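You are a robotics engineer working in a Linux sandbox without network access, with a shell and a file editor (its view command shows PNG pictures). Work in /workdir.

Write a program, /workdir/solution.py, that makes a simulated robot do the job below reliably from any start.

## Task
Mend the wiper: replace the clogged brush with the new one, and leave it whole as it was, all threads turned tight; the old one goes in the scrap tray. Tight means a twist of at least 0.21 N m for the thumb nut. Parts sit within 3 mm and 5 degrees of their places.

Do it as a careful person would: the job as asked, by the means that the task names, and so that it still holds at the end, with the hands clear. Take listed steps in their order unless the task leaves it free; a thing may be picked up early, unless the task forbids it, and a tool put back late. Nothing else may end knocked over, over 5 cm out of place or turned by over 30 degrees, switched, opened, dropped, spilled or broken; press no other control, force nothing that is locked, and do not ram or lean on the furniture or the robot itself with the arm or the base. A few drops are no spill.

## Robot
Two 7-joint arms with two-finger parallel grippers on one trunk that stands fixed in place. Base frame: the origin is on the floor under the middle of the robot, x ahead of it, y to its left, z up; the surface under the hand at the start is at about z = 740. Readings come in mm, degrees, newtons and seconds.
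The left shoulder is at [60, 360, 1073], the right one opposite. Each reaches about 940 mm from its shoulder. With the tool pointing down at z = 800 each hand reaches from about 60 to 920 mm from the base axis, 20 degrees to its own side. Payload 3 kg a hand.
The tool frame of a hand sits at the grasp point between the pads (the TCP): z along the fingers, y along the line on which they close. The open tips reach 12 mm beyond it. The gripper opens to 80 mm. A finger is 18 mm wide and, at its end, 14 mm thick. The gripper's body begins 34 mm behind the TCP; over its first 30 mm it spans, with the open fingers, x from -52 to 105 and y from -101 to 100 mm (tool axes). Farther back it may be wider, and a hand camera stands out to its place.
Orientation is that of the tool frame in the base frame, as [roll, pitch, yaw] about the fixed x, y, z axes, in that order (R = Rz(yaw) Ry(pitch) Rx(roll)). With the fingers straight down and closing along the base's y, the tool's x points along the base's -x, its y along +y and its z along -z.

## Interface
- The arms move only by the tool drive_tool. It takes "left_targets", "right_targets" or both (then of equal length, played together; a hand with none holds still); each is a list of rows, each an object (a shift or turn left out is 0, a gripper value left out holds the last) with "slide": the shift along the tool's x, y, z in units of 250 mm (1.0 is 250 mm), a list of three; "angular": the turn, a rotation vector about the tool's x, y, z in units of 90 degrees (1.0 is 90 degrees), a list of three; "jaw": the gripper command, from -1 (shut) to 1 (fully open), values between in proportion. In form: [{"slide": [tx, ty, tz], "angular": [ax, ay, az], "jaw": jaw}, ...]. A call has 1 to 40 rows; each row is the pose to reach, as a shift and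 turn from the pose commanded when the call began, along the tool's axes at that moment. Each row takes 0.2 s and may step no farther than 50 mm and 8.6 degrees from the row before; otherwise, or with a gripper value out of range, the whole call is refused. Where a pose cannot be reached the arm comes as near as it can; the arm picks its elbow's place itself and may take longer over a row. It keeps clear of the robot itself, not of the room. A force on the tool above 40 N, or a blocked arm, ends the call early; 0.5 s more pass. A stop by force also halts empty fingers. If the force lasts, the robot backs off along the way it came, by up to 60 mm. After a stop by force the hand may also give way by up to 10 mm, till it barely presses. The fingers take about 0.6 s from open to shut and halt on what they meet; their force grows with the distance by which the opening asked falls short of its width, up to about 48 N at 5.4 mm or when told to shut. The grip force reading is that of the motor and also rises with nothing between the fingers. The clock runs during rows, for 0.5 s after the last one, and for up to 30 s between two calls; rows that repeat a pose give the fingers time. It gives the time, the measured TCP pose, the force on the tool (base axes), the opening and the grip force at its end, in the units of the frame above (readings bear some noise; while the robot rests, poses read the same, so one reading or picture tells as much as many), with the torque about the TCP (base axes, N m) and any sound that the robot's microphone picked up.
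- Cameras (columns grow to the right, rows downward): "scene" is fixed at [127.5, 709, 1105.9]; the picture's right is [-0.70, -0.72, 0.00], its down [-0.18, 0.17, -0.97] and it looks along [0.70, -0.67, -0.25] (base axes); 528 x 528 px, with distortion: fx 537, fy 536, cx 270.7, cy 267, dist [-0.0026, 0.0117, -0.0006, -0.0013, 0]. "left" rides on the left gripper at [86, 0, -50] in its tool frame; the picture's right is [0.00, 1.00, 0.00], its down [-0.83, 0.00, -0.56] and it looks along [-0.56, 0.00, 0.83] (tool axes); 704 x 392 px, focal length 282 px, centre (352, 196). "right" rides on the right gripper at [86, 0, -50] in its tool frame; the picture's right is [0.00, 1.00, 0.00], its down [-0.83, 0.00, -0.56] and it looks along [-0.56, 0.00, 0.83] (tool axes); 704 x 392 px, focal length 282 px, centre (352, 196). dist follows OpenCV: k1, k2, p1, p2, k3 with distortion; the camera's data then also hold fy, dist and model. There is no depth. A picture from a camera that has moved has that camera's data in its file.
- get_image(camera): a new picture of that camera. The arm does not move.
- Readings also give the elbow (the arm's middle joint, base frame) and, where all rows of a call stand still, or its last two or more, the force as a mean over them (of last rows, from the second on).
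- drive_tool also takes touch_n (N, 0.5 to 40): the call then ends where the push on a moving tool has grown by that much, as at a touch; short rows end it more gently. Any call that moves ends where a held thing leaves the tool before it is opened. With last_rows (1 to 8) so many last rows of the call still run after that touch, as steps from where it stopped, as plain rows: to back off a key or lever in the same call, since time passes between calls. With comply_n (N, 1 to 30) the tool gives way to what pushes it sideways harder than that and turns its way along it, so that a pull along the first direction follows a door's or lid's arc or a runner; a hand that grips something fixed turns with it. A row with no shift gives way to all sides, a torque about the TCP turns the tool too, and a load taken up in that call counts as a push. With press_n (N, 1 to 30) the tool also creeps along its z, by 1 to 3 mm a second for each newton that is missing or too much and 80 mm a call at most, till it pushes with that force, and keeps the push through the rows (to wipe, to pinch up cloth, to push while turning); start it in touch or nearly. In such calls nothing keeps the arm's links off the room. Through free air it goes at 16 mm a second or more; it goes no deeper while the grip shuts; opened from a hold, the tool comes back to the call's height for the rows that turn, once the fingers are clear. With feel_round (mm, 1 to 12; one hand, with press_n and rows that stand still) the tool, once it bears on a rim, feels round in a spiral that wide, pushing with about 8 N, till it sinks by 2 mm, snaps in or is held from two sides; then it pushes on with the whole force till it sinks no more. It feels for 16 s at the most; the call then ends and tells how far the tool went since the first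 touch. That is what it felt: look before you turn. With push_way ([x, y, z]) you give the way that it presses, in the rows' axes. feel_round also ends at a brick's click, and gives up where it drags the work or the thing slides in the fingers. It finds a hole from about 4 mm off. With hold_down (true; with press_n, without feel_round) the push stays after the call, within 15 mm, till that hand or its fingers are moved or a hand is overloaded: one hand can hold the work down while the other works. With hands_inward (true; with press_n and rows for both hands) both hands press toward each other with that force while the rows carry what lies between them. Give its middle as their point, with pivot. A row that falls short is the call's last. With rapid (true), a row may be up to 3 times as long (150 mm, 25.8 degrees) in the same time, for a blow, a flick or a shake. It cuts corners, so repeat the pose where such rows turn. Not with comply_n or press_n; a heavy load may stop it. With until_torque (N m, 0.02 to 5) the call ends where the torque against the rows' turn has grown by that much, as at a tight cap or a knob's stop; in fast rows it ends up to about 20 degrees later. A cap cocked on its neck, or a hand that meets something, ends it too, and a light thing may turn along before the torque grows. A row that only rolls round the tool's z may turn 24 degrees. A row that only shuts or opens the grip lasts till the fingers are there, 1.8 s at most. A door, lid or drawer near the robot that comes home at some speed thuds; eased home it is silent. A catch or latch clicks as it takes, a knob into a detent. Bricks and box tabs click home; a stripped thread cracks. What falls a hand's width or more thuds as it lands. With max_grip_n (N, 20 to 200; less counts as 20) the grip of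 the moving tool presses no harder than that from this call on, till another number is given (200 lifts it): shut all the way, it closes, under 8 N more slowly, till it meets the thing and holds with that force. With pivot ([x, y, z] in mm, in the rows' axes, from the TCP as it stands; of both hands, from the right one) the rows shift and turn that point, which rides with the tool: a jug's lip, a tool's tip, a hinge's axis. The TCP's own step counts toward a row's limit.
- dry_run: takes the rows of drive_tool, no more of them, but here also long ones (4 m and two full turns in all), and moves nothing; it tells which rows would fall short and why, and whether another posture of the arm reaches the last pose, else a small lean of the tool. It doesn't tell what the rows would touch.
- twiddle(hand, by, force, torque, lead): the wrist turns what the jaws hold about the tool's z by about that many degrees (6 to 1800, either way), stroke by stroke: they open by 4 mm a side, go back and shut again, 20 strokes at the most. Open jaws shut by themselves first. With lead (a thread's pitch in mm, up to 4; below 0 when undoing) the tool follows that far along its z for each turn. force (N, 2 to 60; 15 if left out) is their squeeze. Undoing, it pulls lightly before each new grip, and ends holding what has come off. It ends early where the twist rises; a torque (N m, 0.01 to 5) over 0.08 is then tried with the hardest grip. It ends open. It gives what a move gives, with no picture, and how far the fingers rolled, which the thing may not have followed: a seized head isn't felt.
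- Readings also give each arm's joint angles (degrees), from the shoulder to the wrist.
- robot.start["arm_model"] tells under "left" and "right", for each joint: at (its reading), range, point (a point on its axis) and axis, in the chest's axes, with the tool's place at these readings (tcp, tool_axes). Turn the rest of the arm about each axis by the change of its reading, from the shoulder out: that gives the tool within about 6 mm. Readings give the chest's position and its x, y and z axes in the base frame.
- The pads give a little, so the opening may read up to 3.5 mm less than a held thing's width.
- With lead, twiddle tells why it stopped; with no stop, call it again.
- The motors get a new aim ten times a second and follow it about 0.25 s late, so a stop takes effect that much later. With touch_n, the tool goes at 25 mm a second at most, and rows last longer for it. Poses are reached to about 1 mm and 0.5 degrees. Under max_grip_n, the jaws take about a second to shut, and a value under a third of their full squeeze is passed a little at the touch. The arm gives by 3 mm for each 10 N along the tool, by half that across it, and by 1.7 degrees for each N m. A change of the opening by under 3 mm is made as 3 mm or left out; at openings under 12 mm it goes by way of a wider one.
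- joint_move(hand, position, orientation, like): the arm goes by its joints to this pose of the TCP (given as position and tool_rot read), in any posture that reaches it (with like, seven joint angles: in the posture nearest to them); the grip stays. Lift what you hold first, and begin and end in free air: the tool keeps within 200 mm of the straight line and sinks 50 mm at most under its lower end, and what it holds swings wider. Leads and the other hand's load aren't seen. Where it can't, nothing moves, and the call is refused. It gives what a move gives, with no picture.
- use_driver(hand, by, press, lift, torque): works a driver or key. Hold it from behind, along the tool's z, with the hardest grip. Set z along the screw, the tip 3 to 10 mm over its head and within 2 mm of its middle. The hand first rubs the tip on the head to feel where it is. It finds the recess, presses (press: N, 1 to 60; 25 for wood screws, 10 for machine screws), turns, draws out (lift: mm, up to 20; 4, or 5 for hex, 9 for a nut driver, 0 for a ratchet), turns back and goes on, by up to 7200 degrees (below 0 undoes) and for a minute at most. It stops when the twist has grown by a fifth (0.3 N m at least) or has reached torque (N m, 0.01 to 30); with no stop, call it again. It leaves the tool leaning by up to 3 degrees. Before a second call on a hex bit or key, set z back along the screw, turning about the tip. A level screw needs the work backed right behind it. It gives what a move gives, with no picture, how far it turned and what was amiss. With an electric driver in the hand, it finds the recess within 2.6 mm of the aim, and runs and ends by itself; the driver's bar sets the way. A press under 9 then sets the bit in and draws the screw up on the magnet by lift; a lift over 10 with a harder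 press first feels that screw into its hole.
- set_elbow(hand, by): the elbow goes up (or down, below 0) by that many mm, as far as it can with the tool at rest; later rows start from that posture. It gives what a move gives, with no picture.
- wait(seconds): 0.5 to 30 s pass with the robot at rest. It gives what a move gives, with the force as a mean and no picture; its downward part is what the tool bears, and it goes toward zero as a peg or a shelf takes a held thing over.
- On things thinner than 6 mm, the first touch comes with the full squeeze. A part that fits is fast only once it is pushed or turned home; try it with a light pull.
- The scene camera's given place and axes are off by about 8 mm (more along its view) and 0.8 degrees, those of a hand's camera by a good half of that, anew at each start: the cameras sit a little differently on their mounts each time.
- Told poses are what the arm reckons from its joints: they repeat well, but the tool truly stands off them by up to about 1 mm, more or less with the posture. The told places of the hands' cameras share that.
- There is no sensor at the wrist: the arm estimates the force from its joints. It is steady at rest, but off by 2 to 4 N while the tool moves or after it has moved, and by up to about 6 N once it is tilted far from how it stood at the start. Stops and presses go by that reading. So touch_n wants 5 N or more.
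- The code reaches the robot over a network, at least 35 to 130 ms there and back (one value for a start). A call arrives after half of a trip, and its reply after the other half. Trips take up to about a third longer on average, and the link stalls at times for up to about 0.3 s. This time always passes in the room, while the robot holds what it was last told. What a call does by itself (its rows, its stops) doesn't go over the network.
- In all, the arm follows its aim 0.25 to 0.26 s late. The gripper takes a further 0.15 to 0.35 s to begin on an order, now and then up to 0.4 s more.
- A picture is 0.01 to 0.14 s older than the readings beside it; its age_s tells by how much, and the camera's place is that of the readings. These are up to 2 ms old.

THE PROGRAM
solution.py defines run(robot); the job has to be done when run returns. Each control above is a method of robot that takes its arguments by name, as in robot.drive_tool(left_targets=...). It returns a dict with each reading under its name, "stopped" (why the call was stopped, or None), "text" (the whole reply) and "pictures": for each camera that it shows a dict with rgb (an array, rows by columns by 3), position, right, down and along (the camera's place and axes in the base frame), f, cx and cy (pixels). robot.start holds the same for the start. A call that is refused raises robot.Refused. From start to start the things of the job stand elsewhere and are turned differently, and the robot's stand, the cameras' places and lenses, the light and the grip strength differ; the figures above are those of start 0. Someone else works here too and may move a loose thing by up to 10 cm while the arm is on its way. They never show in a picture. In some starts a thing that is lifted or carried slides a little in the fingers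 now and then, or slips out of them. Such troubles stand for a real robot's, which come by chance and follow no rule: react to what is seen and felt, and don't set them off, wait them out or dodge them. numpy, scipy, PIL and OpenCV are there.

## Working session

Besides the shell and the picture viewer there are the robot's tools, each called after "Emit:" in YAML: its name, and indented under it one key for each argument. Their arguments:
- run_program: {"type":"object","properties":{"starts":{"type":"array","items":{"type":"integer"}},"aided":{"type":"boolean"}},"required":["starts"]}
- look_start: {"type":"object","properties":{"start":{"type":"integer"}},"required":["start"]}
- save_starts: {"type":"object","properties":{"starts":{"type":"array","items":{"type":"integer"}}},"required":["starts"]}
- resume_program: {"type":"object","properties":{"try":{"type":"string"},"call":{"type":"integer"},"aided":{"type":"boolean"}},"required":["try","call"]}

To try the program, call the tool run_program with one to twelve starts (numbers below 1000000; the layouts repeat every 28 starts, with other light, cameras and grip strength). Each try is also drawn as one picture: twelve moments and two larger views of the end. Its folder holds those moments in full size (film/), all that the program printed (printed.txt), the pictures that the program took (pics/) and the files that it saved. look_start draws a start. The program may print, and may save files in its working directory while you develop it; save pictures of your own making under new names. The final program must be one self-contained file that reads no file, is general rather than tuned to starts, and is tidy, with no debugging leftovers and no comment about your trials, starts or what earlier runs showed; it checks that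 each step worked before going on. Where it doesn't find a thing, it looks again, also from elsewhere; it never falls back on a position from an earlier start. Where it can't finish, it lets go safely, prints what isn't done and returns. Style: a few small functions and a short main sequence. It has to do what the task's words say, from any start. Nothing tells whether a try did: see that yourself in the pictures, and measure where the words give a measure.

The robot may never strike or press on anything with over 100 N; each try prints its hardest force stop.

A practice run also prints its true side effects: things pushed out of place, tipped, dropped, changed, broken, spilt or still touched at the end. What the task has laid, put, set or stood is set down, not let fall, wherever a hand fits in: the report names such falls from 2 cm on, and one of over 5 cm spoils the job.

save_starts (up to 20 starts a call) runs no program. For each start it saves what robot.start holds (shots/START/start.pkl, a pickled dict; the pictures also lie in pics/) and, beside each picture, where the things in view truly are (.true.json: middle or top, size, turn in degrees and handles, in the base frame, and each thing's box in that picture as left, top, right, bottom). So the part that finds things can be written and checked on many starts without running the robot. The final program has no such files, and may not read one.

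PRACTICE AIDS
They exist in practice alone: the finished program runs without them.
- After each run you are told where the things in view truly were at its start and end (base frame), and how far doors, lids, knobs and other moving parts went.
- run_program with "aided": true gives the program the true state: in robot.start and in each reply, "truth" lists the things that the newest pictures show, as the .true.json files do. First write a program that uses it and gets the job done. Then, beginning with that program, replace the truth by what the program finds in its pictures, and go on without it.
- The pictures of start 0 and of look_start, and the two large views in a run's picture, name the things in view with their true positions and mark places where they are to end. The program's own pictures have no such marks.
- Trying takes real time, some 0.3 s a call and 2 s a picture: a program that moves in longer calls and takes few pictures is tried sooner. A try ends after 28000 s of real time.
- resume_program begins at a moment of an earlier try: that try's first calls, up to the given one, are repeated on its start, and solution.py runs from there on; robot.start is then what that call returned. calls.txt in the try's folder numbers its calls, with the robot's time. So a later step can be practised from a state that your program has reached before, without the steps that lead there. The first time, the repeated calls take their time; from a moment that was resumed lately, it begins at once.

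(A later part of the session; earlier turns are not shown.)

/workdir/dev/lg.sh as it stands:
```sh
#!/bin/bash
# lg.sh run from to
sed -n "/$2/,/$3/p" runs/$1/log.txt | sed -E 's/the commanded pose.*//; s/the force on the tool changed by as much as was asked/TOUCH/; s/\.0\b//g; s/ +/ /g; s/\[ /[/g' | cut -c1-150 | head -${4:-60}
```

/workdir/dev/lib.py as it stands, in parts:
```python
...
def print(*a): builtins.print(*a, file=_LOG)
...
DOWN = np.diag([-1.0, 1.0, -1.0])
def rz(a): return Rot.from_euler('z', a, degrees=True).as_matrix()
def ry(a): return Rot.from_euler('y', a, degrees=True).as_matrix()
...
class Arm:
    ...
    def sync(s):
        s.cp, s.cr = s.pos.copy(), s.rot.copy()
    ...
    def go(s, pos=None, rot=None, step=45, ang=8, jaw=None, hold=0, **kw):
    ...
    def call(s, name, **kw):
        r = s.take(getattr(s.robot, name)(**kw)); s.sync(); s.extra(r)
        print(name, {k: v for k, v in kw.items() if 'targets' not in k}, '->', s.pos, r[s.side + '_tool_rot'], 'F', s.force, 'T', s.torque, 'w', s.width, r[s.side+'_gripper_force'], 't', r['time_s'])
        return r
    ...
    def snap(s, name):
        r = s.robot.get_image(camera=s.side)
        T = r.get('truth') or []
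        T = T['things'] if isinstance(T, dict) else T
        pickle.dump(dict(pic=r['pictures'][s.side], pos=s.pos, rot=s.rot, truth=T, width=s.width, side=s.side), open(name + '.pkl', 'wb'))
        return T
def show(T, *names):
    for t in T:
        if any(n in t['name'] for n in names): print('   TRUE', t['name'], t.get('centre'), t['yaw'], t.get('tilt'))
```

View /tmp/a.png

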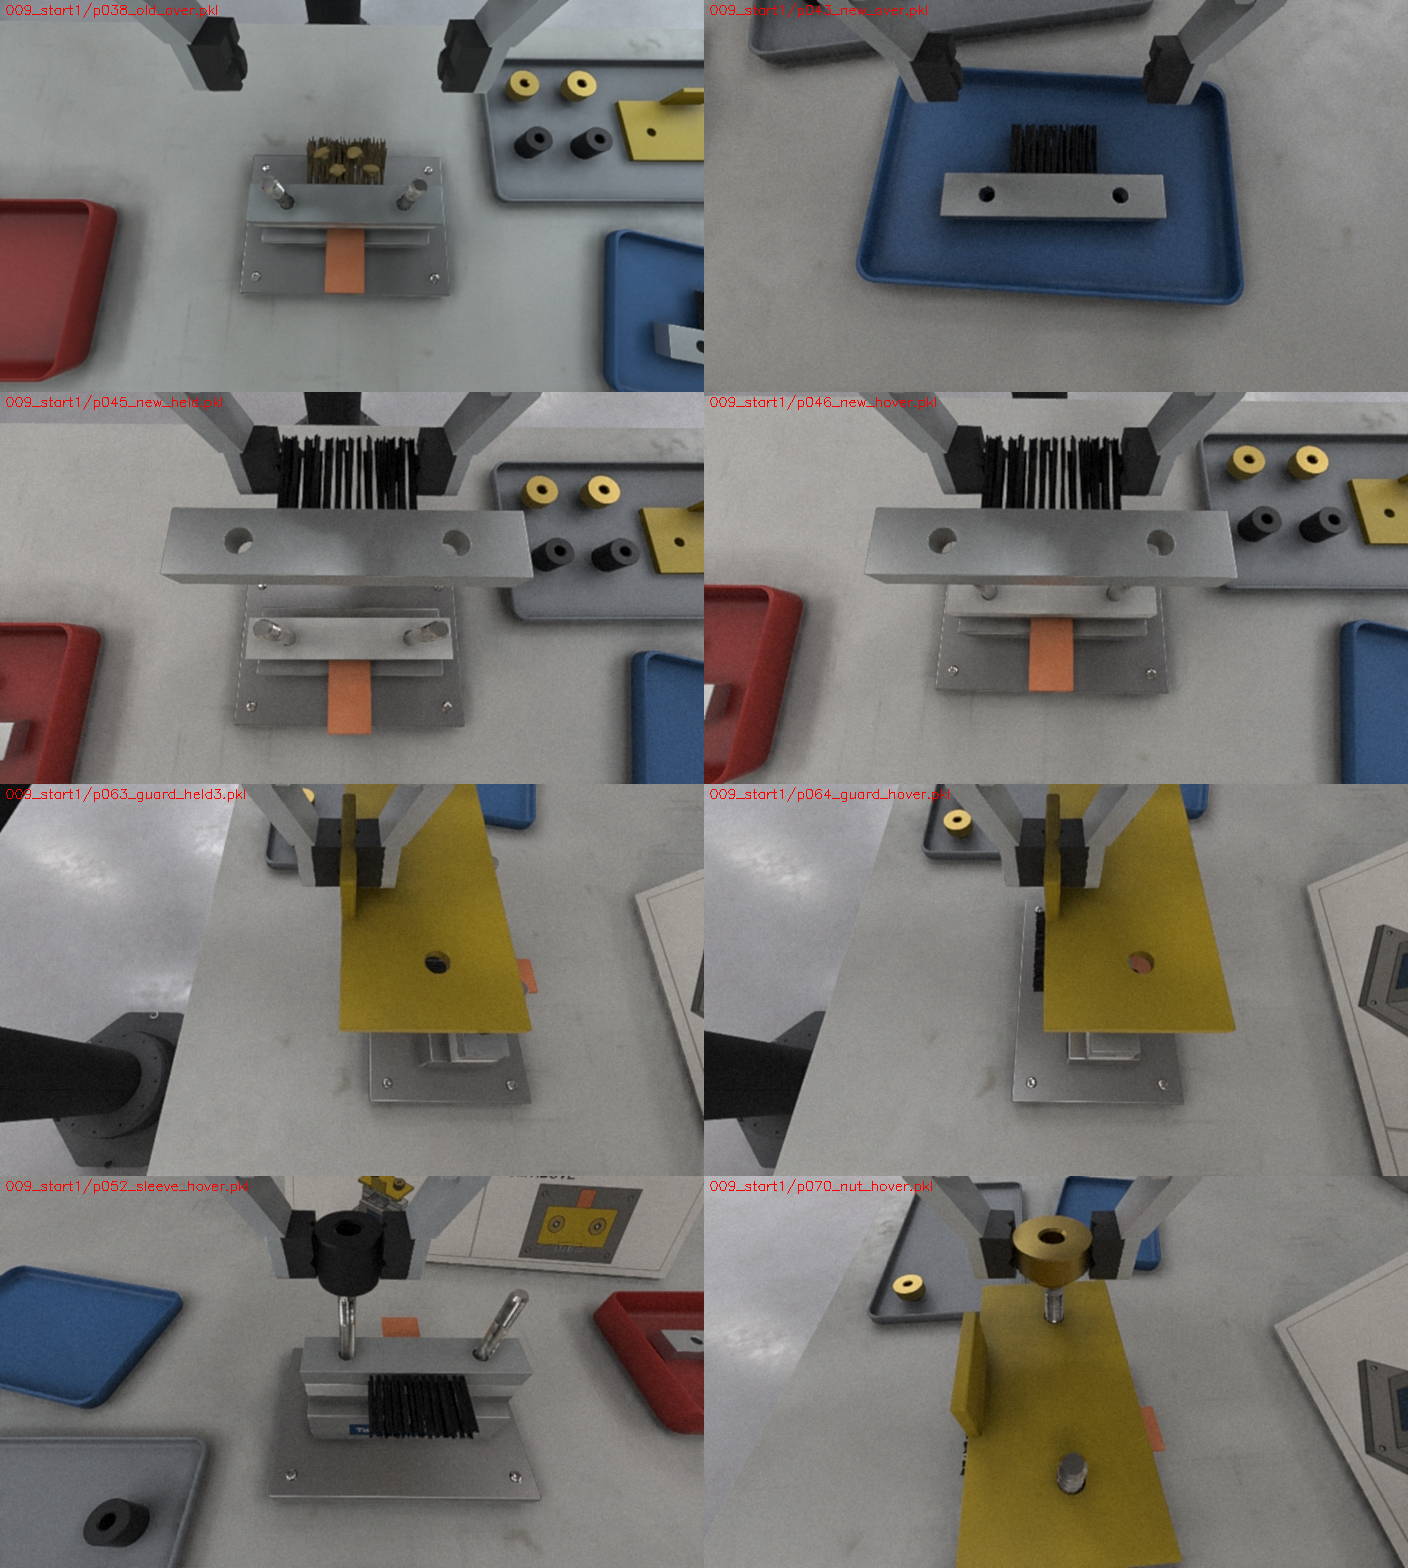

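```bash
cd /workdir; cat > dev/slides.py <<'E'
import pickle,glob,sys,numpy as np
names={'nut':'thumb nut','sleeve':'spacer sleeve','guard':'finger guard','old':'clogged brush','new':'brush'}
for R in sorted(glob.glob('runs/%s_*'%sys.argv[1])):
    out=[];prev=None
    for f in sorted(glob.glob(R+'/p*.pkl')):
        tag=f.split('/')[-1][5:-4]; k=tag.split('_')[0]
        if k not in names: continue
        d=pickle.load(open(f,'rb'))
        c=[t for t in d['truth'] if t['name']==names[k]]
        if not c: continue
        t=min(c,key=lambda t:np.linalg.norm(np.array(t['centre'])-d['pos']))
        rel=d['rot'].T@(np.array(t['centre'])-d['pos'])
        if tag.endswith(('grip','pick')): prev=rel
        elif tag.split('_')[1].startswith(('held','hover','in')) and prev is not None:
            if np.linalg.norm(rel-prev)>1.6 or t['tilt']>0: out.append('%s %s tilt %d'%(f.split('/')[-1][:-4],np.round(rel-prev,1),t['tilt']))
            prev=rel
    print(R,out)
E
python3 dev/slides.py 009; dev/lg.sh 009_start1 '76 nut_turn' nut_done 24; grep -B12 -A2 'nut_tight' runs/009_start6/log.txt | sed -E 's/the commanded pose.*//' | cut -c1-150 | grep -v TRUE | tail -12
```

```text
runs/009_start0 ['p062_sleeve_held3 [0.  0.3 0.3] tilt 1', 'p063_sleeve_hover [-0.2  0.3 -0.6] tilt 1', 'p064_sleeve_in [ 0.4 -0.2  0.5] tilt 1']
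runs/009_start1 ['p040_old_held [-4.8  1.  12.4] tilt 0', 'p081_nut_held3 [ 0.2  0.5 -0.6] tilt 1', 'p082_nut_hover [-0.7 -0.9  0.4] tilt 1']
runs/009_start12 []
runs/009_start19 []
runs/009_start2 ['p040_old_held [-20.2   0.5  58. ] tilt 0']
runs/009_start20 []
runs/009_start23 ['p021_guard_held2 [ 0.1 -0.2  1.9] tilt 0']
runs/009_start3 ['p015_nut_held [-0.2 -0.1 -0.7] tilt 1']
runs/009_start6 ['p045_new_held [-0.4 -1.4  1.7] tilt 3', 'p046_new_hover [-0.3  0.2 -0.5] tilt 4', 'p047_new_in [-0.4 -0.4  0.2] tilt 3', 'p057_sleeve_held3 [ 0.2 -0.4  0.3] tilt 1', 'p058_sleeve_hover [ 0.3  0.5 -0.9] tilt 1', 'p059_sleeve_in [ 0.1 -0.2  0.3] tilt 1']
runs/009_start8 ['p010_nut_held2 [-0.2 -0.1  3.5] tilt 0', 'p015_nut_held [ 0.8  0.2 -0.8] tilt 1', 'p030_sleeve_held [-0.   0.5 -0.3] tilt 1', 'p031_sleeve_held2 [-2.1  0.   2.1] tilt 1', 'p045_new_held [-0.1 -0.6  1. ] tilt 3', 'p046_new_hover [0.  0.4 0.5] tilt 3', 'p047_new_in [ 0.  -0.4 -0.4] tilt 2']
## snap 76 nut_turn [743.9 86. 864.1]
 TRUE thumb nut [744, 87, 857] 99 0
 TRUE thumb nut [613, 228, 752] -68 0
go [744. 87. 862.5] -> [744.1 87.7 862.5] [179.9, 0, -95.6] F [0.4 -1. -1.7] T [0.01 0.08 0.02] w 36 0 t 498.5
go [744. 87. 862.5] -> [743.9 87.3 862.8] [-179.8, -0.2, -95.5] F [3.1 -0.1 -3. ] T [0.07 0.07 0.01] w 26.6 43 t 499.9
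go [744. 87. 862.5] -> [744.5 86.5 862.3] [-179.8, 0, 154.4] F [4. -1.7 -0.8] T [-0.04 0.19 0.03] w 26.6 42.4 t 507.3
wait {'seconds': 0.5} -> [744.5 86.5 862.3] [-179.8, 0, 154.3] F [5.5 -2.1 -0.8] T [0. 0.18 0.02] w 26.6 43.1 t 508.4
go [744.5 86.5 862.3] -> [743.4 86.8 862.3] [-179.8, 0, 154.3] F [1.4 -0.2 -1.1] T [0.05 0.09 -0.07] w 36.6 0.1 t 509.6
go [744.5 86.5 862.3] -> [744.2 87.8 862.4] [-179.7, 0.1, -94.8] F [0.7 0. -2. ] T [-0.03 0.08 0.05] w 36.6 0 t 512.9
go [744. 87. 862.5] -> [743.3 88.3 862. ] [-179.6, 0.1, -95] F [0.8 -0.8 -1.7] T [0.12 0.01 0.02] w 36.6 0 t 513.7
go [744. 87. 862.5] -> [743.8 88.3 862.1] [-179.7, 0.2, -95] F [2.8 -1. -1.7] T [0.11 0.16 0.03] w 27.2 43 t 515.1
go [744. 87. 862.5] -> [745. 86.1 862.1] [-179.9, 0.4, 155.4] F [9.8 -4.8 -4.2] T [0.13 0.2 0.06] w 27.2 42.8 t 521.3
wait {'seconds': 0.5} -> [745. 86.2 862.1] [-179.9, 0.4, 155.4] F [9.8 -4.6 -4.2] T [0.11 0.19 0.08] w 27.2 43 t 522.4
go [745. 86.2 862.1] -> [745.1 86.1 862.1] [-179.9, 0.4, 155.4] F [1.2 -1.7 -4.1] T [0.09 0.17 0.06] w 36 0.1 t 524.3
go [745. 86.2 862.1] -> [743.5 87.5 862.6] [-180, 0.2, -95] F [2.9 -0.6 -1.5] T [-0.07 0.23 0.06] w 36 0.1 t 527.7
go [744. 87. 862.5] -> [742.1 89.2 863.2] [-180, 0.2, -95.2] F [2.8 -0.5 -2. ] T [0.02 0.16 0.06] w 36 0 t 528.6
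go [744. 87. 862.5] -> [743.4 89.1 863.5] [-180, 0.2, -95.2] F [6. -1.3 -2.2] T [-0.07 0.17 0.01] w 27 42.7 t 530
go [744. 87. 862.5] -> [744.6 86.2 863.3] [179.8, 0.3, 154.6] F [12.6 -7. -1. ] T [-0.14 0.22 -0.01] w 27 43.4 t 536.2
wait {'seconds': 0.5} -> [744.5 86.2 863.3] [179.8, 0.2, 154.6] F [12.5 -6.9 -1. ] T [-0.17 0.24 0. ] w 27 43.3 t 537.3
go [744.5 86.2 863.3] -> [744.6 86.6 863.3] [179.8, 0.2, 154.6] F [1.1 -0.5 -0.8] T [0.07 0.14 0. ] w 36 0.1 t 539.3
go [744.5 86.2 863.3] -> [742.2 88.7 862.8] [179.7, 0.2, -94.7] F [1.3 -0.7 -2.1] T [0.1 0.18 0.01] w 36 0.1 t 542.7
go [744. 87. 862.5] -> [741.4 89.5 862.5] [179.7, 0.3, -94.9] F [1.3 -0.6 -1.9] T [0.15 0.05 0.08] w 36 0.1 t 543.4
go [744. 87. 862.5] -> [742.5 89.6 861.6] [179.7, 0.3, -94.9] F [4. -0.7 -1.7] T [0.07 0. 0.11] w 26.6 43.2 t 544.8
go [744. 87. 862.5] -> [743.4 86.8 861.4] [179.8, -0.2, 155.2] F [9.8 -8. -2.4] T [-0.05 0.07 0.03] w 26.6 43 t 551
go [744.  -86.  862.5] -> [744.3 -84.5 862.4] [179.9, -0.2, -155.4] F [-0.1  1.2  1.3] T [0.01 0.02 0.2 ] w 36.5 0.1 t 618.6
go [744.  -86.  862.5] -> [745.2 -86.1 862.3] [179.9, -0.2, -155.0] F [ 1.2 -1.2  1.5] T [-0.11  0.1   0.16] w 27.2 43.6 t 620.0
go [744.  -86.  862.5] -> [743.7 -88.4 862.2] [180.0, 0.0, 94.8] F [-3.1 -6.4  0.2] T [0.08 0.08 0.16] w 27.2 42.9 t 627.3
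wait {'seconds': 0.5} -> [743.7 -88.4 862.2] [180.0, 0.1, 94.8] F [-1.1 -5.5  0.4] T [0.08 0.05 0.16] w 27.2 43.2 t 628.4
go [743.7 -88.4 862.2] -> [743.7 -88.4 862.2] [180.0, 0.0, 94.9] F [0.7 0.9 0.2] T [0.06 0.15 0.14] w 36.3 0.2 t 630.3
go [743.7 -88.4 862.2] -> [744.6 -85.3 862.5] [179.7, 0.0, -154.8] F [-0.1  1.5  0.8] T [-0.19 -0.01  0.1 ] w 36.3 0.0 t 633.8
go [744.  -86.  862.5] -> [744.1 -82.4 863.2] [179.6, 0.0, -155.0] F [-0.2  1.9  0.5] T [-0.12 -0.13  0.03] w 36.3 0.1 t 634.5
go [744.  -86.  862.5] -> [745.9 -85.1 862.2] [179.8, 0.0, -155.1] F [ 1.9 -3.6  0.5] T [-0.15  0.    0.09] w 26.9 42.8 t 636.1
   >> stopped in row 18 (right hand): the torque grew by the amount asked; 
go [744.  -86.  862.5] -> [745.2 -88.8 862. ] [-180.0, 0.0, 139.7] F [0.8 1.8 0.9] T [-0.01  0.22  0.22] w 26.7 43.7 t 641.9
wait {'seconds': 0.5} -> [745.2 -88.8 862. ] [-180.0, 0.0, 139.7] F [1.2 1.9 1. ] T [-0.07  0.22  0.22] w 26.7 43.1 t 642.9
## snap 89 nut_tight [745.2 -88.8 862. ]
```

```bash
cd /workdir; sed -i '1a np.set_printoptions(suppress=True)' dev/lib.py; dev/lg.sh 009_start1 old_grip old_held2 12;  dev/lg.sh 009_start6 new_grip new_in 22 | grep -v clogged; grep -n 'snap 46\|snap 76\|snap 64\|snap 70' -A0 runs/009_start1/log.txt; python3 - <<'E'
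# call number for each snap
import re
n=0;k=0
for l in open('/workdir/runs/009_start1/calls.txt'):
    if 'get_image' in l:
        k+=1
        if k in (38,46,52,64,70,76,77): print(k,l.strip())
E
```

```text
## snap 39 old_grip [714.3 49.7 820.2]
 TRUE clogged brush [729, 50, 816] -90 0
go [715. 50. 880.] -> [714.3 50.1 880.2] [-180, -19.7, 0.1] F [0. 0.2 -0.8] T [-0.05 -0.02 -0.14] w 48.8 43.2 t 311.1
go [715. 50. 895.] -> [714.7 49.7 894.5] [-180, -19.7, 0.1] F [0.6 1. 0.3] T [-0.09 0.24 0.01] w 48.8 43.1 t 311.9
## snap 40 old_held [714.7 49.7 894.5]
 TRUE orange flap bar [766, 50, 794] -90 0
 TRUE spacer bar [744, 50, 804] -90 0
 TRUE clogged brush [729, 49, 877] -90 0
go [715. 50. 915.] -> [714.7 49.1 914.3] [-180, -19.7, 0.1] F [0.2 -0.4 0.8] T [0.07 0.09 0.07] w 48.8 42.9 t 312.8
go [781. -250. 915.] -> [780. -249.8 914.8] [-179.9, -19.8, -0.2] F [1. -1. 0.3] T [0.13 0.21 0.05] w 48.8 42.9 t 314.8
go [781. -250. 805.] -> [779.6 -249.4 805.4] [-180, -19.9, -0.2] F [0.3 0. 1.4] T [-0.01 0.08 0.01] w 48.8 43.1 t 316
## snap 41 old_held2 [779.6 -249.4 805.4]
## snap 44 new_grip [846.8 209.2 758.9]
 TRUE brush [861, 215, 750] -63 1
go [846.9 209.2 915. ] -> [846.4 209.1 913.8] [-179.7, -19.6, 27.2] F [0.9 1.6 -1.1] T [0.07 0.07 0.06] w 49.4 42.8 t 339.7
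go [690. -50. 915.] -> [689.4 -49.2 915.1] [-179.9, -19.8, 0] F [0.8 1.3 -1.8] T [-0.07 0.11 0.05] w 49.3 42.2 t 341.7
go [690. -50. 895.] -> [688.4 -49.9 895.5] [179.8, -20.3, -0.3] F [-1.1 0.8 -1.2] T [-0.09 -0.01 0.17] w 49.3 42.6 t 342.5
## snap 45 new_held [688.4 -49.9 895.5]
 TRUE brush [704, -50, 885] -91 3
 TRUE wiper block [745, -50, 802] -90 0
go [715.5 -50. 895. ] -> [714.6 -49.3 894.6] [179.8, -20.1, -0.2] F [0.4 0.9 -0.7] T [0.14 -0.08 0.13] w 49.3 42.5 t 343.5
go [715.5 -50. 886. ] -> [714.9 -49.8 886.2] [179.8, -20.1, -0.1] F [-0.5 1.1 -1.3] T [-0.14 0.03 0.03] w 49.3 42.6 t 344.2
## snap 46 new_hover [714.9 -49.8 886.2]
 TRUE brush [730, -50, 876] -90 4
go [715. -50. 886.] -> [714. -50.4 885.7] [179.8, -20.1, -0.2] F [0. 1.3 -1. ] T [0.05 0.04 0.22] w 49.3 42.8 t 345.1
 >> stopped in row 7 (left hand): TOUCH; 
go [715. -50. 823.] -> [714.2 -50.3 827.5] [180, -20.3, -0.1] F [-0.1 1.4 1.7] T [0.08 -0.13 0.1 ] w 49.3 42.5 t 348.5
## snap 47 new_in [714.2 -50.3 827.5]
271:## snap 46 new_hover [713.   50.1 884.9]
--
371:## snap 64 guard_hover [712.1  50.3 891.1]
--
402:## snap 70 nut_hover [743.5  85.1 884.4]
--
433:## snap 76 nut_turn [743.9  86.  864.1]
38 155 301.6 s get_image
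46 187 350.0 s get_image
52 209 374.5 s get_image
64 251 415.2 s get_image
70 272 436.5 s get_image
76 290 497.7 s get_image
77 319 565.3 s get_image
```

```bash
cd /workdir; cat dev/lib.py > solution.py; cat >> solution.py <<'E'
def up(z): return np.array([0, 0, z])
def run(robot):
    L = Arm(robot, 'left')
    if robot.start['time_s'] < 400: return insert_test(robot, L)
    torque_test(robot, L)
def insert_test(robot, L):
    R = ry(-20) @ rz(180) @ DOWN
    T = L.snap('s0'); show(T, 'brush', 'block')
    for i, off in enumerate([(0, 0), (1, 0), (-1, 0), (0, 1), (0, -1), (1.5, 1.5), (-2, 0), (0, -2.5), (2.5, 0)]):
        T = L.snap('s%d' % i)
        b = np.array([t for t in T if t['name'] == 'brush'][0]['centre']); w = np.array([t for t in T if t['name'] == 'wiper block'][0]['centre'])
        p = L.pos + (w + [-15.5, 0, 0] - b) * [1, 1, 0] + [off[0], off[1], 872 - b[2]]
        print('=====', off, b, w)
        L.go(p, R); L.sync(); L.go(p, R)
        L.call('drive_tool', left_targets=[{}] * 3, press_n=10, feel_round=4, push_way=list(L.rot.T @ [0, 0, -1.]))
        show([t for t in L.snap('t%d' % i) if 'clogged' not in t['name']], 'brush', 'block')
        L.go([L.pos[0], L.pos[1], 888], step=10, touch_n=15)
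        show([t for t in L.snap('u%d' % i) if 'clogged' not in t['name']], 'brush')
        if L.pos[2] < 885: L.go([L.pos[0], L.pos[1], 888], step=5, comply_n=3)
        if L.width < 40: return
def torque_test(robot, L):
    T = L.snap('s0'); show(T, 'nut', 'block')
    P = np.array([743.5, 87, 862.5])
    for i in range(9):
        L.sync(); L.go(P, rz(85) @ DOWN)
        L.go(jaw=0, hold=1)
        r = L.go(rot=rz(-25) @ DOWN, ang=8, until_torque=0.45)
        show([t for t in L.snap('t%d' % i) if t['centre' if 'centre' in t else 'top'][2] > 800], 'nut', 'block')
        if r['stopped']: break
        L.go(jaw=36); L.go(rot=rz(85) @ DOWN)
    L.go(jaw=36, hold=1); L.go(rot=rz(85) @ DOWN); L.go(jaw=0, hold=1)
    for i in range(16):
        L.go(rot=rz(-3 if i < 10 else -10) @ L.cr, hold=1)
        show([t for t in L.snap('v%d' % i) if t['centre' if 'centre' in t else 'top'][2] > 800], 'nut', 'block')
    L.go(jaw=36, hold=1)
E
```

```text
(no output)
```

Emit:
resume_program:
  try: "009_start1"
  call: 187
  aided: true

```text
start 1: the program ran to its end; ended at 511 s after 69 calls; force stops 0; side effects: wh brush is still touched; picture: runs/010_start1/film.png
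truly, at the start (base frame, mm): orange flap bar middle [766.0, 50.0, 794.0], turned -90.0 degrees; spacer bar middle [745.0, 50.0, 804.0], turned -90.0 degrees; brush middle [832.0, 363.0, 750.0], turned -100.0 degrees; spacer sleeve middle [745.0, 14.0, 832.0], turned -90.0 degrees; finger guard middle [742.0, 50.0, 855.0], turned -90.0 degrees; thumb nut middle [745.0, 86.0, 855.0], turned -90.0 degrees; thumb nut middle [745.0, 14.0, 855.0], turned -90.0 degrees; clogged brush middle [729.0, 50.0, 816.0], turned -90.0 degrees; scrap top [795.0, -250.0, 744.0], turned -90.0 degrees; scrap tray middle [795.0, -250.0, 755.0], turned -90.0 degrees; parts tray middle [650.0, 320.0, 746.0], turned -90.0 degrees; wiper block middle [745.0, 50.0, 802.0], turned -90.0 degrees; spares tray middle [833.0, 363.0, 747.0], turned -103.0 degrees
truly, at the end (base frame, mm): orange flap bar middle [761.0, 50.0, 794.0], turned -92.0 degrees; spacer bar middle [740.0, 51.0, 804.0], turned -92.0 degrees; brush middle [718.0, 49.0, 880.0], turned -89.0 degrees; spacer sleeve middle [671.0, 274.0, 754.0], turned -88.0 degrees; spacer sleeve middle [671.0, 221.0, 754.0], turned -90.0 degrees; finger guard middle [653.0, 376.0, 757.0], turned -90.0 degrees; thumb nut middle [612.0, 273.0, 752.0], turned -128.0 degrees; thumb nut middle [612.0, 218.0, 752.0], turned -68.0 degrees; clogged brush middle [796.0, -250.0, 750.0], turned -91.0 degrees; scrap top [795.0, -250.0, 744.0], turned -90.0 degrees; wiper block middle [740.0, 51.0, 802.0], turned -92.0 degrees; parts tray middle [650.0, 318.0, 746.0], turned -90.0 degrees; leaflet middle [1029.0, -59.0, 873.0], turned -97.0 degrees; scrap tray middle [795.0, -250.0, 755.0], turned -90.0 degrees; spares tray middle [833.0, 363.0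, 747.0], turned -103.0 degrees
```

Emit:
resume_program:
  try: "009_start1"
  call: 290
  aided: true

```text
start 1: the program ran to its end; ended at 573 s after 65 calls; force stops 0; side effects: none; picture: runs/011_start1/film.png
truly, at the start (base frame, mm): orange flap bar middle [766.0, 50.0, 794.0], turned -90.0 degrees; spacer bar middle [745.0, 50.0, 804.0], turned -90.0 degrees; brush middle [832.0, 363.0, 750.0], turned -100.0 degrees; spacer sleeve middle [745.0, 14.0, 832.0], turned -90.0 degrees; finger guard middle [742.0, 50.0, 855.0], turned -90.0 degrees; thumb nut middle [745.0, 86.0, 855.0], turned -90.0 degrees; thumb nut middle [745.0, 14.0, 855.0], turned -90.0 degrees; clogged brush middle [729.0, 50.0, 816.0], turned -90.0 degrees; scrap top [795.0, -250.0, 744.0], turned -90.0 degrees; scrap tray middle [795.0, -250.0, 755.0], turned -90.0 degrees; parts tray middle [650.0, 320.0, 746.0], turned -90.0 degrees; wiper block middle [745.0, 50.0, 802.0], turned -90.0 degrees; spares tray middle [833.0, 363.0, 747.0], turned -103.0 degrees
truly, at the end (base frame, mm): orange flap bar middle [765.0, 51.0, 794.0], turned -90.0 degrees; spacer bar middle [743.0, 50.0, 804.0], turned -90.0 degrees; brush middle [728.0, 51.0, 816.0], turned -90.0 degrees; finger guard middle [740.0, 51.0, 855.0], turned -90.0 degrees; thumb nut middle [743.0, 87.0, 855.0], turned -79.0 degrees; thumb nut middle [613.0, 228.0, 752.0], turned -68.0 degrees; clogged brush middle [796.0, -250.0, 750.0], turned -91.0 degrees; scrap top [795.0, -250.0, 744.0], turned -90.0 degrees; wiper block middle [743.0, 51.0, 802.0], turned -90.0 degrees; parts tray middle [651.0, 327.0, 746.0], turned -90.0 degrees; spares tray middle [833.0, 363.0, 747.0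], turned -103.0 degrees; leaflet middle [1029.0, -59.0, 873.0], turned -97.0 degrees; scrap tray middle [795.0, -250.0, 755.0], turned -90.0 degrees
```

```bash
cd /workdir; ls runs | tail -2; dev/lg.sh 010_start1 . XXXX 200 | grep -v '^go' | cut -c1-260; dev/lg.sh 011_start1 . XXXX 200 | tail -62 | grep -v block | sed -E 's/go \[[^]]*\]//'
```

```text
010_start1
011_start1
 TRUE brush [728, 50, 876] -90 0
 TRUE clogged brush [796, -250, 750] -91 0
 TRUE wiper block [744, 50, 802] -90 0
===== (0, 0) [728. 50. 876.] [744. 50. 802.]
 >> the left tool went since the first touch: [-1, -0.2, -0.4]
drive_tool {'press_n': 10, 'feel_round': 4, 'push_way': [np.float64(-0.3370952584230819), np.float64(-0.0016431752475181975), np.float64(0.94146911087
 TRUE brush [728, 50, 816] -91 1
 TRUE wiper block [744, 50, 802] -91 0
 TRUE brush [725, 53, 874] -90 0
===== (1, 0) [725. 53. 880.] [743. 51. 802.]
 >> the left tool went since the first touch: [-0.4, 0.5, 0]
 >> stopped in row 3 (left hand): it sank and bears again, or is held from two sides; 
drive_tool {'press_n': 10, 'feel_round': 4, 'push_way': [np.float64(-0.34202014332566866), np.float64(-0.0016400721862829815), np.float64(0.9396911895
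 TRUE brush [727, 52, 816] -91 1
 TRUE wiper block [743, 51, 802] -91 0
 TRUE brush [727, 52, 880] -91 1
===== (-1, 0) [727. 52. 880.] [743. 51. 802.]
 >> the left tool went since the first touch: [-2, 0.3, -0.8]
drive_tool {'press_n': 10, 'feel_round': 4, 'push_way': [np.float64(-0.33545156975025503), np.float64(-0.0032883941807939523), np.float64(0.9420517134
 TRUE brush [726, 51, 816] -91 1
 TRUE wiper block [741, 51, 802] -90 0
 TRUE brush [725, 51, 877] -94 1
===== (0, 1) [723. 52. 877.] [740. 51. 802.]
 >> the left tool went since the first touch: [2.4, 7.3, -0.4]
drive_tool {'press_n': 10, 'feel_round': 4, 'push_way': [np.float64(-0.3420201433256687), np.float64(-0.00328013937662154), np.float64(0.9396868958568
 TRUE brush [727, 60, 869] -91 1
 TRUE wiper block [740, 51, 802] -92 0
 TRUE brush [727, 63, 875] -91 1
===== (0, -1) [727. 62. 881.] [740. 51. 802.]
 >> the left tool went since the first touch: [-0.7, 1.2, -53.5]
 >> stopped in row 3 (left hand): it sank and bears again, or is held from two sides; 
drive_tool {'press_n': 10, 'feel_round': 4, 'push_way': [np.float64(-0.3420201433256687), np.float64(0.0016400721862829815), np.float64(0.939691189552
 TRUE brush [724, 51, 816] -92 2
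 TRUE wiper block [740, 51, 802] -92 0
 TRUE brush [724, 51, 881] -92 2
===== (1.5, 1.5) [724. 51. 881.] [740. 51. 802.]
 >> the left tool went since the first touch: [-2.1, -1.2, -53.9]
 >> stopped in row 3 (left hand): it sank and bears again, or is held from two sides; 
drive_tool {'press_n': 10, 'feel_round': 4, 'push_way': [np.float64(-0.34202014332566866), np.float64(-0.0032801393766215404), np.float64(0.9396868958
 TRUE brush [724, 52, 816] -92 3
 TRUE wiper block [740, 51, 802] -92 0
 TRUE brush [724, 52, 881] -92 3
===== (-2, 0) [724. 52. 881.] [740. 51. 802.]
 >> the left tool went since the first touch: [0.2, 0.3, 0.1]
drive_tool {'press_n': 10, 'feel_round': 4, 'push_way': [np.float64(-0.3420201433256687), np.float64(-1.1503385050071202e-16), np.float64(0.9396926207
 TRUE brush [724, 52, 869] -89 2
 TRUE wiper block [740, 51, 802] -92 0
 TRUE brush [723, 54, 875] -89 1
===== (0, -2.5) [724. 56. 875.] [740. 51. 802.]
 >> the left tool went since the first touch: [-0.5, 4, -54]
 >> stopped in row 3 (left hand): it sank and bears again, or is held from two sides; 
drive_tool {'press_n': 10, 'feel_round': 4, 'push_way': [np.float64(-0.34037955021305016), np.float64(-0.004923314624140039), np.float64(0.94027523777
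 TRUE brush [725, 52, 816] -92 3
 TRUE wiper block [740, 51, 802] -92 0
 TRUE brush [725, 52, 881] -92 3
===== (2.5, 0) [725. 52. 881.] [740. 51. 802.]
 >> the left tool went since the first touch: [-8.7, -3.8, -0.2]
drive_tool {'press_n': 10, 'feel_round': 4, 'push_way': [np.float64(-0.335451569750255), np.float64(0.0032883941807939528), np.float64(0.9420517134509
 TRUE brush [719, 47, 869] -90 2
 TRUE wiper block [740, 51, 802] -92 0
 TRUE brush [718, 49, 874] -89 1
 TRUE thumb nut [744, 87, 855] 18 0
 -> [744.9 86. 862.3] [179.6, 0, 154.7] F [0.2 -0.7 -0.9] T [0.02 0.16 0.03] w 36.6 0 t 537.6
 -> [744.3 87.6 862.6] [-179.9, -0.1, -94.9] F [2.4 -0.4 -1.8] T [-0.05 0.26 0.04] w 36.6 0 t 541
 -> [742.7 87.3 862.5] [-179.9, -0.1, -95.2] F [2.7 -0.8 -2.3] T [0.12 0.34 0.07] w 36.6 0.1 t 541.8
 -> [743.4 87.4 862.8] [179.6, 0.2, -95.1] F [6.1 -2. -1.9] T [0.09 0.45 0.04] w 26.8 42.5 t 543.1
 >> stopped in row 12 (left hand): the torque grew by the amount asked; 
 -> [743.5 86.9 862.6] [-180, 0.2, 175.1] F [0.5 0.8 -1.3] T [-0.11 0.06 -0.12] w 26.8 42.7 t 546.5
 TRUE thumb nut [743, 87, 855] -71 0
 -> [743.5 87. 862.6] [180, 0.2, 175.8] F [0. 0.4 -1.3] T [-0.04 0.07 0.12] w 35.8 0.1 t 548.5
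 -> [743.6 87.3 862.4] [-180, 0.2, -94.4] F [-0.4 -0.8 0.2] T [0.08 -0.04 0.02] w 35.8 0.2 t 551.5
 -> [743.3 87.2 862.7] [-180, 0.2, -94.4] F [-2.3 -0.5 1. ] T [0.15 0.29 0.06] w 26.8 42.8 t 552.8
 -> [743.3 87.2 862.7] [179.9, 0.2, -96.8] F [-1.4 -1.2 0.8] T [0.14 0.25 0.27] w 27 43.3 t 553.8
 TRUE thumb nut [743, 87, 855] -72 0
 -> [743.4 87.4 862.7] [179.9, 0.2, -99.6] F [1. -0.6 -0.5] T [-0.05 -0.28 0.27] w 27.2 42.9 t 555.1
 TRUE thumb nut [743, 87, 855] -72 0
 -> [743.3 87.1 862.6] [179.9, 0.2, -102.9] F [-1.8 -0.9 0.6] T [0.14 -0.04 0.33] w 27.2 42.6 t 556.4
 TRUE thumb nut [743, 87, 855] -72 0
 -> [743.3 86.8 862.7] [179.9, 0.2, -105.8] F [2.7 -1.8 -1.4] T [0.11 0.45 0.25] w 27.2 43.2 t 557.5
 TRUE thumb nut [743, 87, 855] -72 0
 -> [743.3 86.8 862.6] [179.9, 0.2, -109] F [3.9 -1.5 -1. ] T [0.04 -0.01 0.17] w 26.8 42.7 t 558.5
 TRUE thumb nut [743, 87, 855] -73 0
 -> [743.4 87.2 862.6] [180, 0.3, -112.3] F [-0.6 -0.6 -0.4] T [0.14 -0.2 0.12] w 26.8 42.9 t 559.6
 TRUE thumb nut [743, 87, 855] -73 0
 -> [743.4 87.1 862.6] [-180, 0.3, -115] F [-1.3 -1.3 0.1] T [0.22 0.02 0.1 ] w 26.4 43.2 t 560.7
 TRUE thumb nut [743, 87, 855] -73 0
 -> [743.3 87. 862.6] [180, 0.3, -117.7] F [1.7 -2.5 -1.5] T [0.22 -0.03 0.37] w 26.4 43.4 t 561.9
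 TRUE thumb nut [743, 87, 855] -73 0
 -> [743.4 87.2 862.6] [180, 0.3, -120.7] F [3. -2.1 -0.5] T [0.38 0.53 0.36] w 26.4 43.3 t 563
 TRUE thumb nut [743, 87, 855] -74 0
 -> [743.4 87.2 862.6] [180, 0.3, -123.4] F [1.2 -1.4 0.5] T [0.34 0.38 0.5 ] w 26.4 43.2 t 564.1
 TRUE thumb nut [743, 87, 855] -76 0
 -> [743.5 87.2 862.6] [180, 0.3, -133.8] F [2.7 0. -0.8] T [-0.01 0.07 0.34] w 27 43.3 t 565.4
 TRUE thumb nut [743, 87, 855] -78 0
 -> [743.5 87.1 862.6] [179.9, 0.3, -144.2] F [-0.8 0.1 1.1] T [0.19 0.1 0.34] w 27 42.9 t 566.7
 TRUE thumb nut [743, 87, 855] -78 0
 -> [743.5 87.1 862.6] [180, 0.3, -153.9] F [0.1 0.4 -0.4] T [-0.18 0.04 0.43] w 26.4 42.9 t 568
 TRUE thumb nut [743, 87, 855] -78 0
 -> [743.6 87.1 862.6] [179.9, 0.3, -163.5] F [2.3 -1.1 -1.5] T [0.24 0.24 0.35] w 27 42.7 t 569.2
 TRUE thumb nut [743, 87, 855] -79 0
 -> [743.8 87. 862.6] [179.9, 0.3, -174] F [2.3 -1.9 -2.8] T [0.27 0.24 -0.01] w 27 43.4 t 570.5
 TRUE thumb nut [743, 87, 855] -79 0
 -> [744. 86.9 862.6] [179.9, 0.3, 176] F [0.4 -1.7 -0.6] T [0.05 0.22 0.45] w 26.4 42.9 t 571.8
 TRUE thumb nut [743, 87, 855] -79 0
 -> [744. 86.9 862.6] [179.9, 0.3, 175.4] F [1.6 -2.1 -1.5] T [0.12 0.22 0.12] w 36.4 0.2 t 573.3
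```

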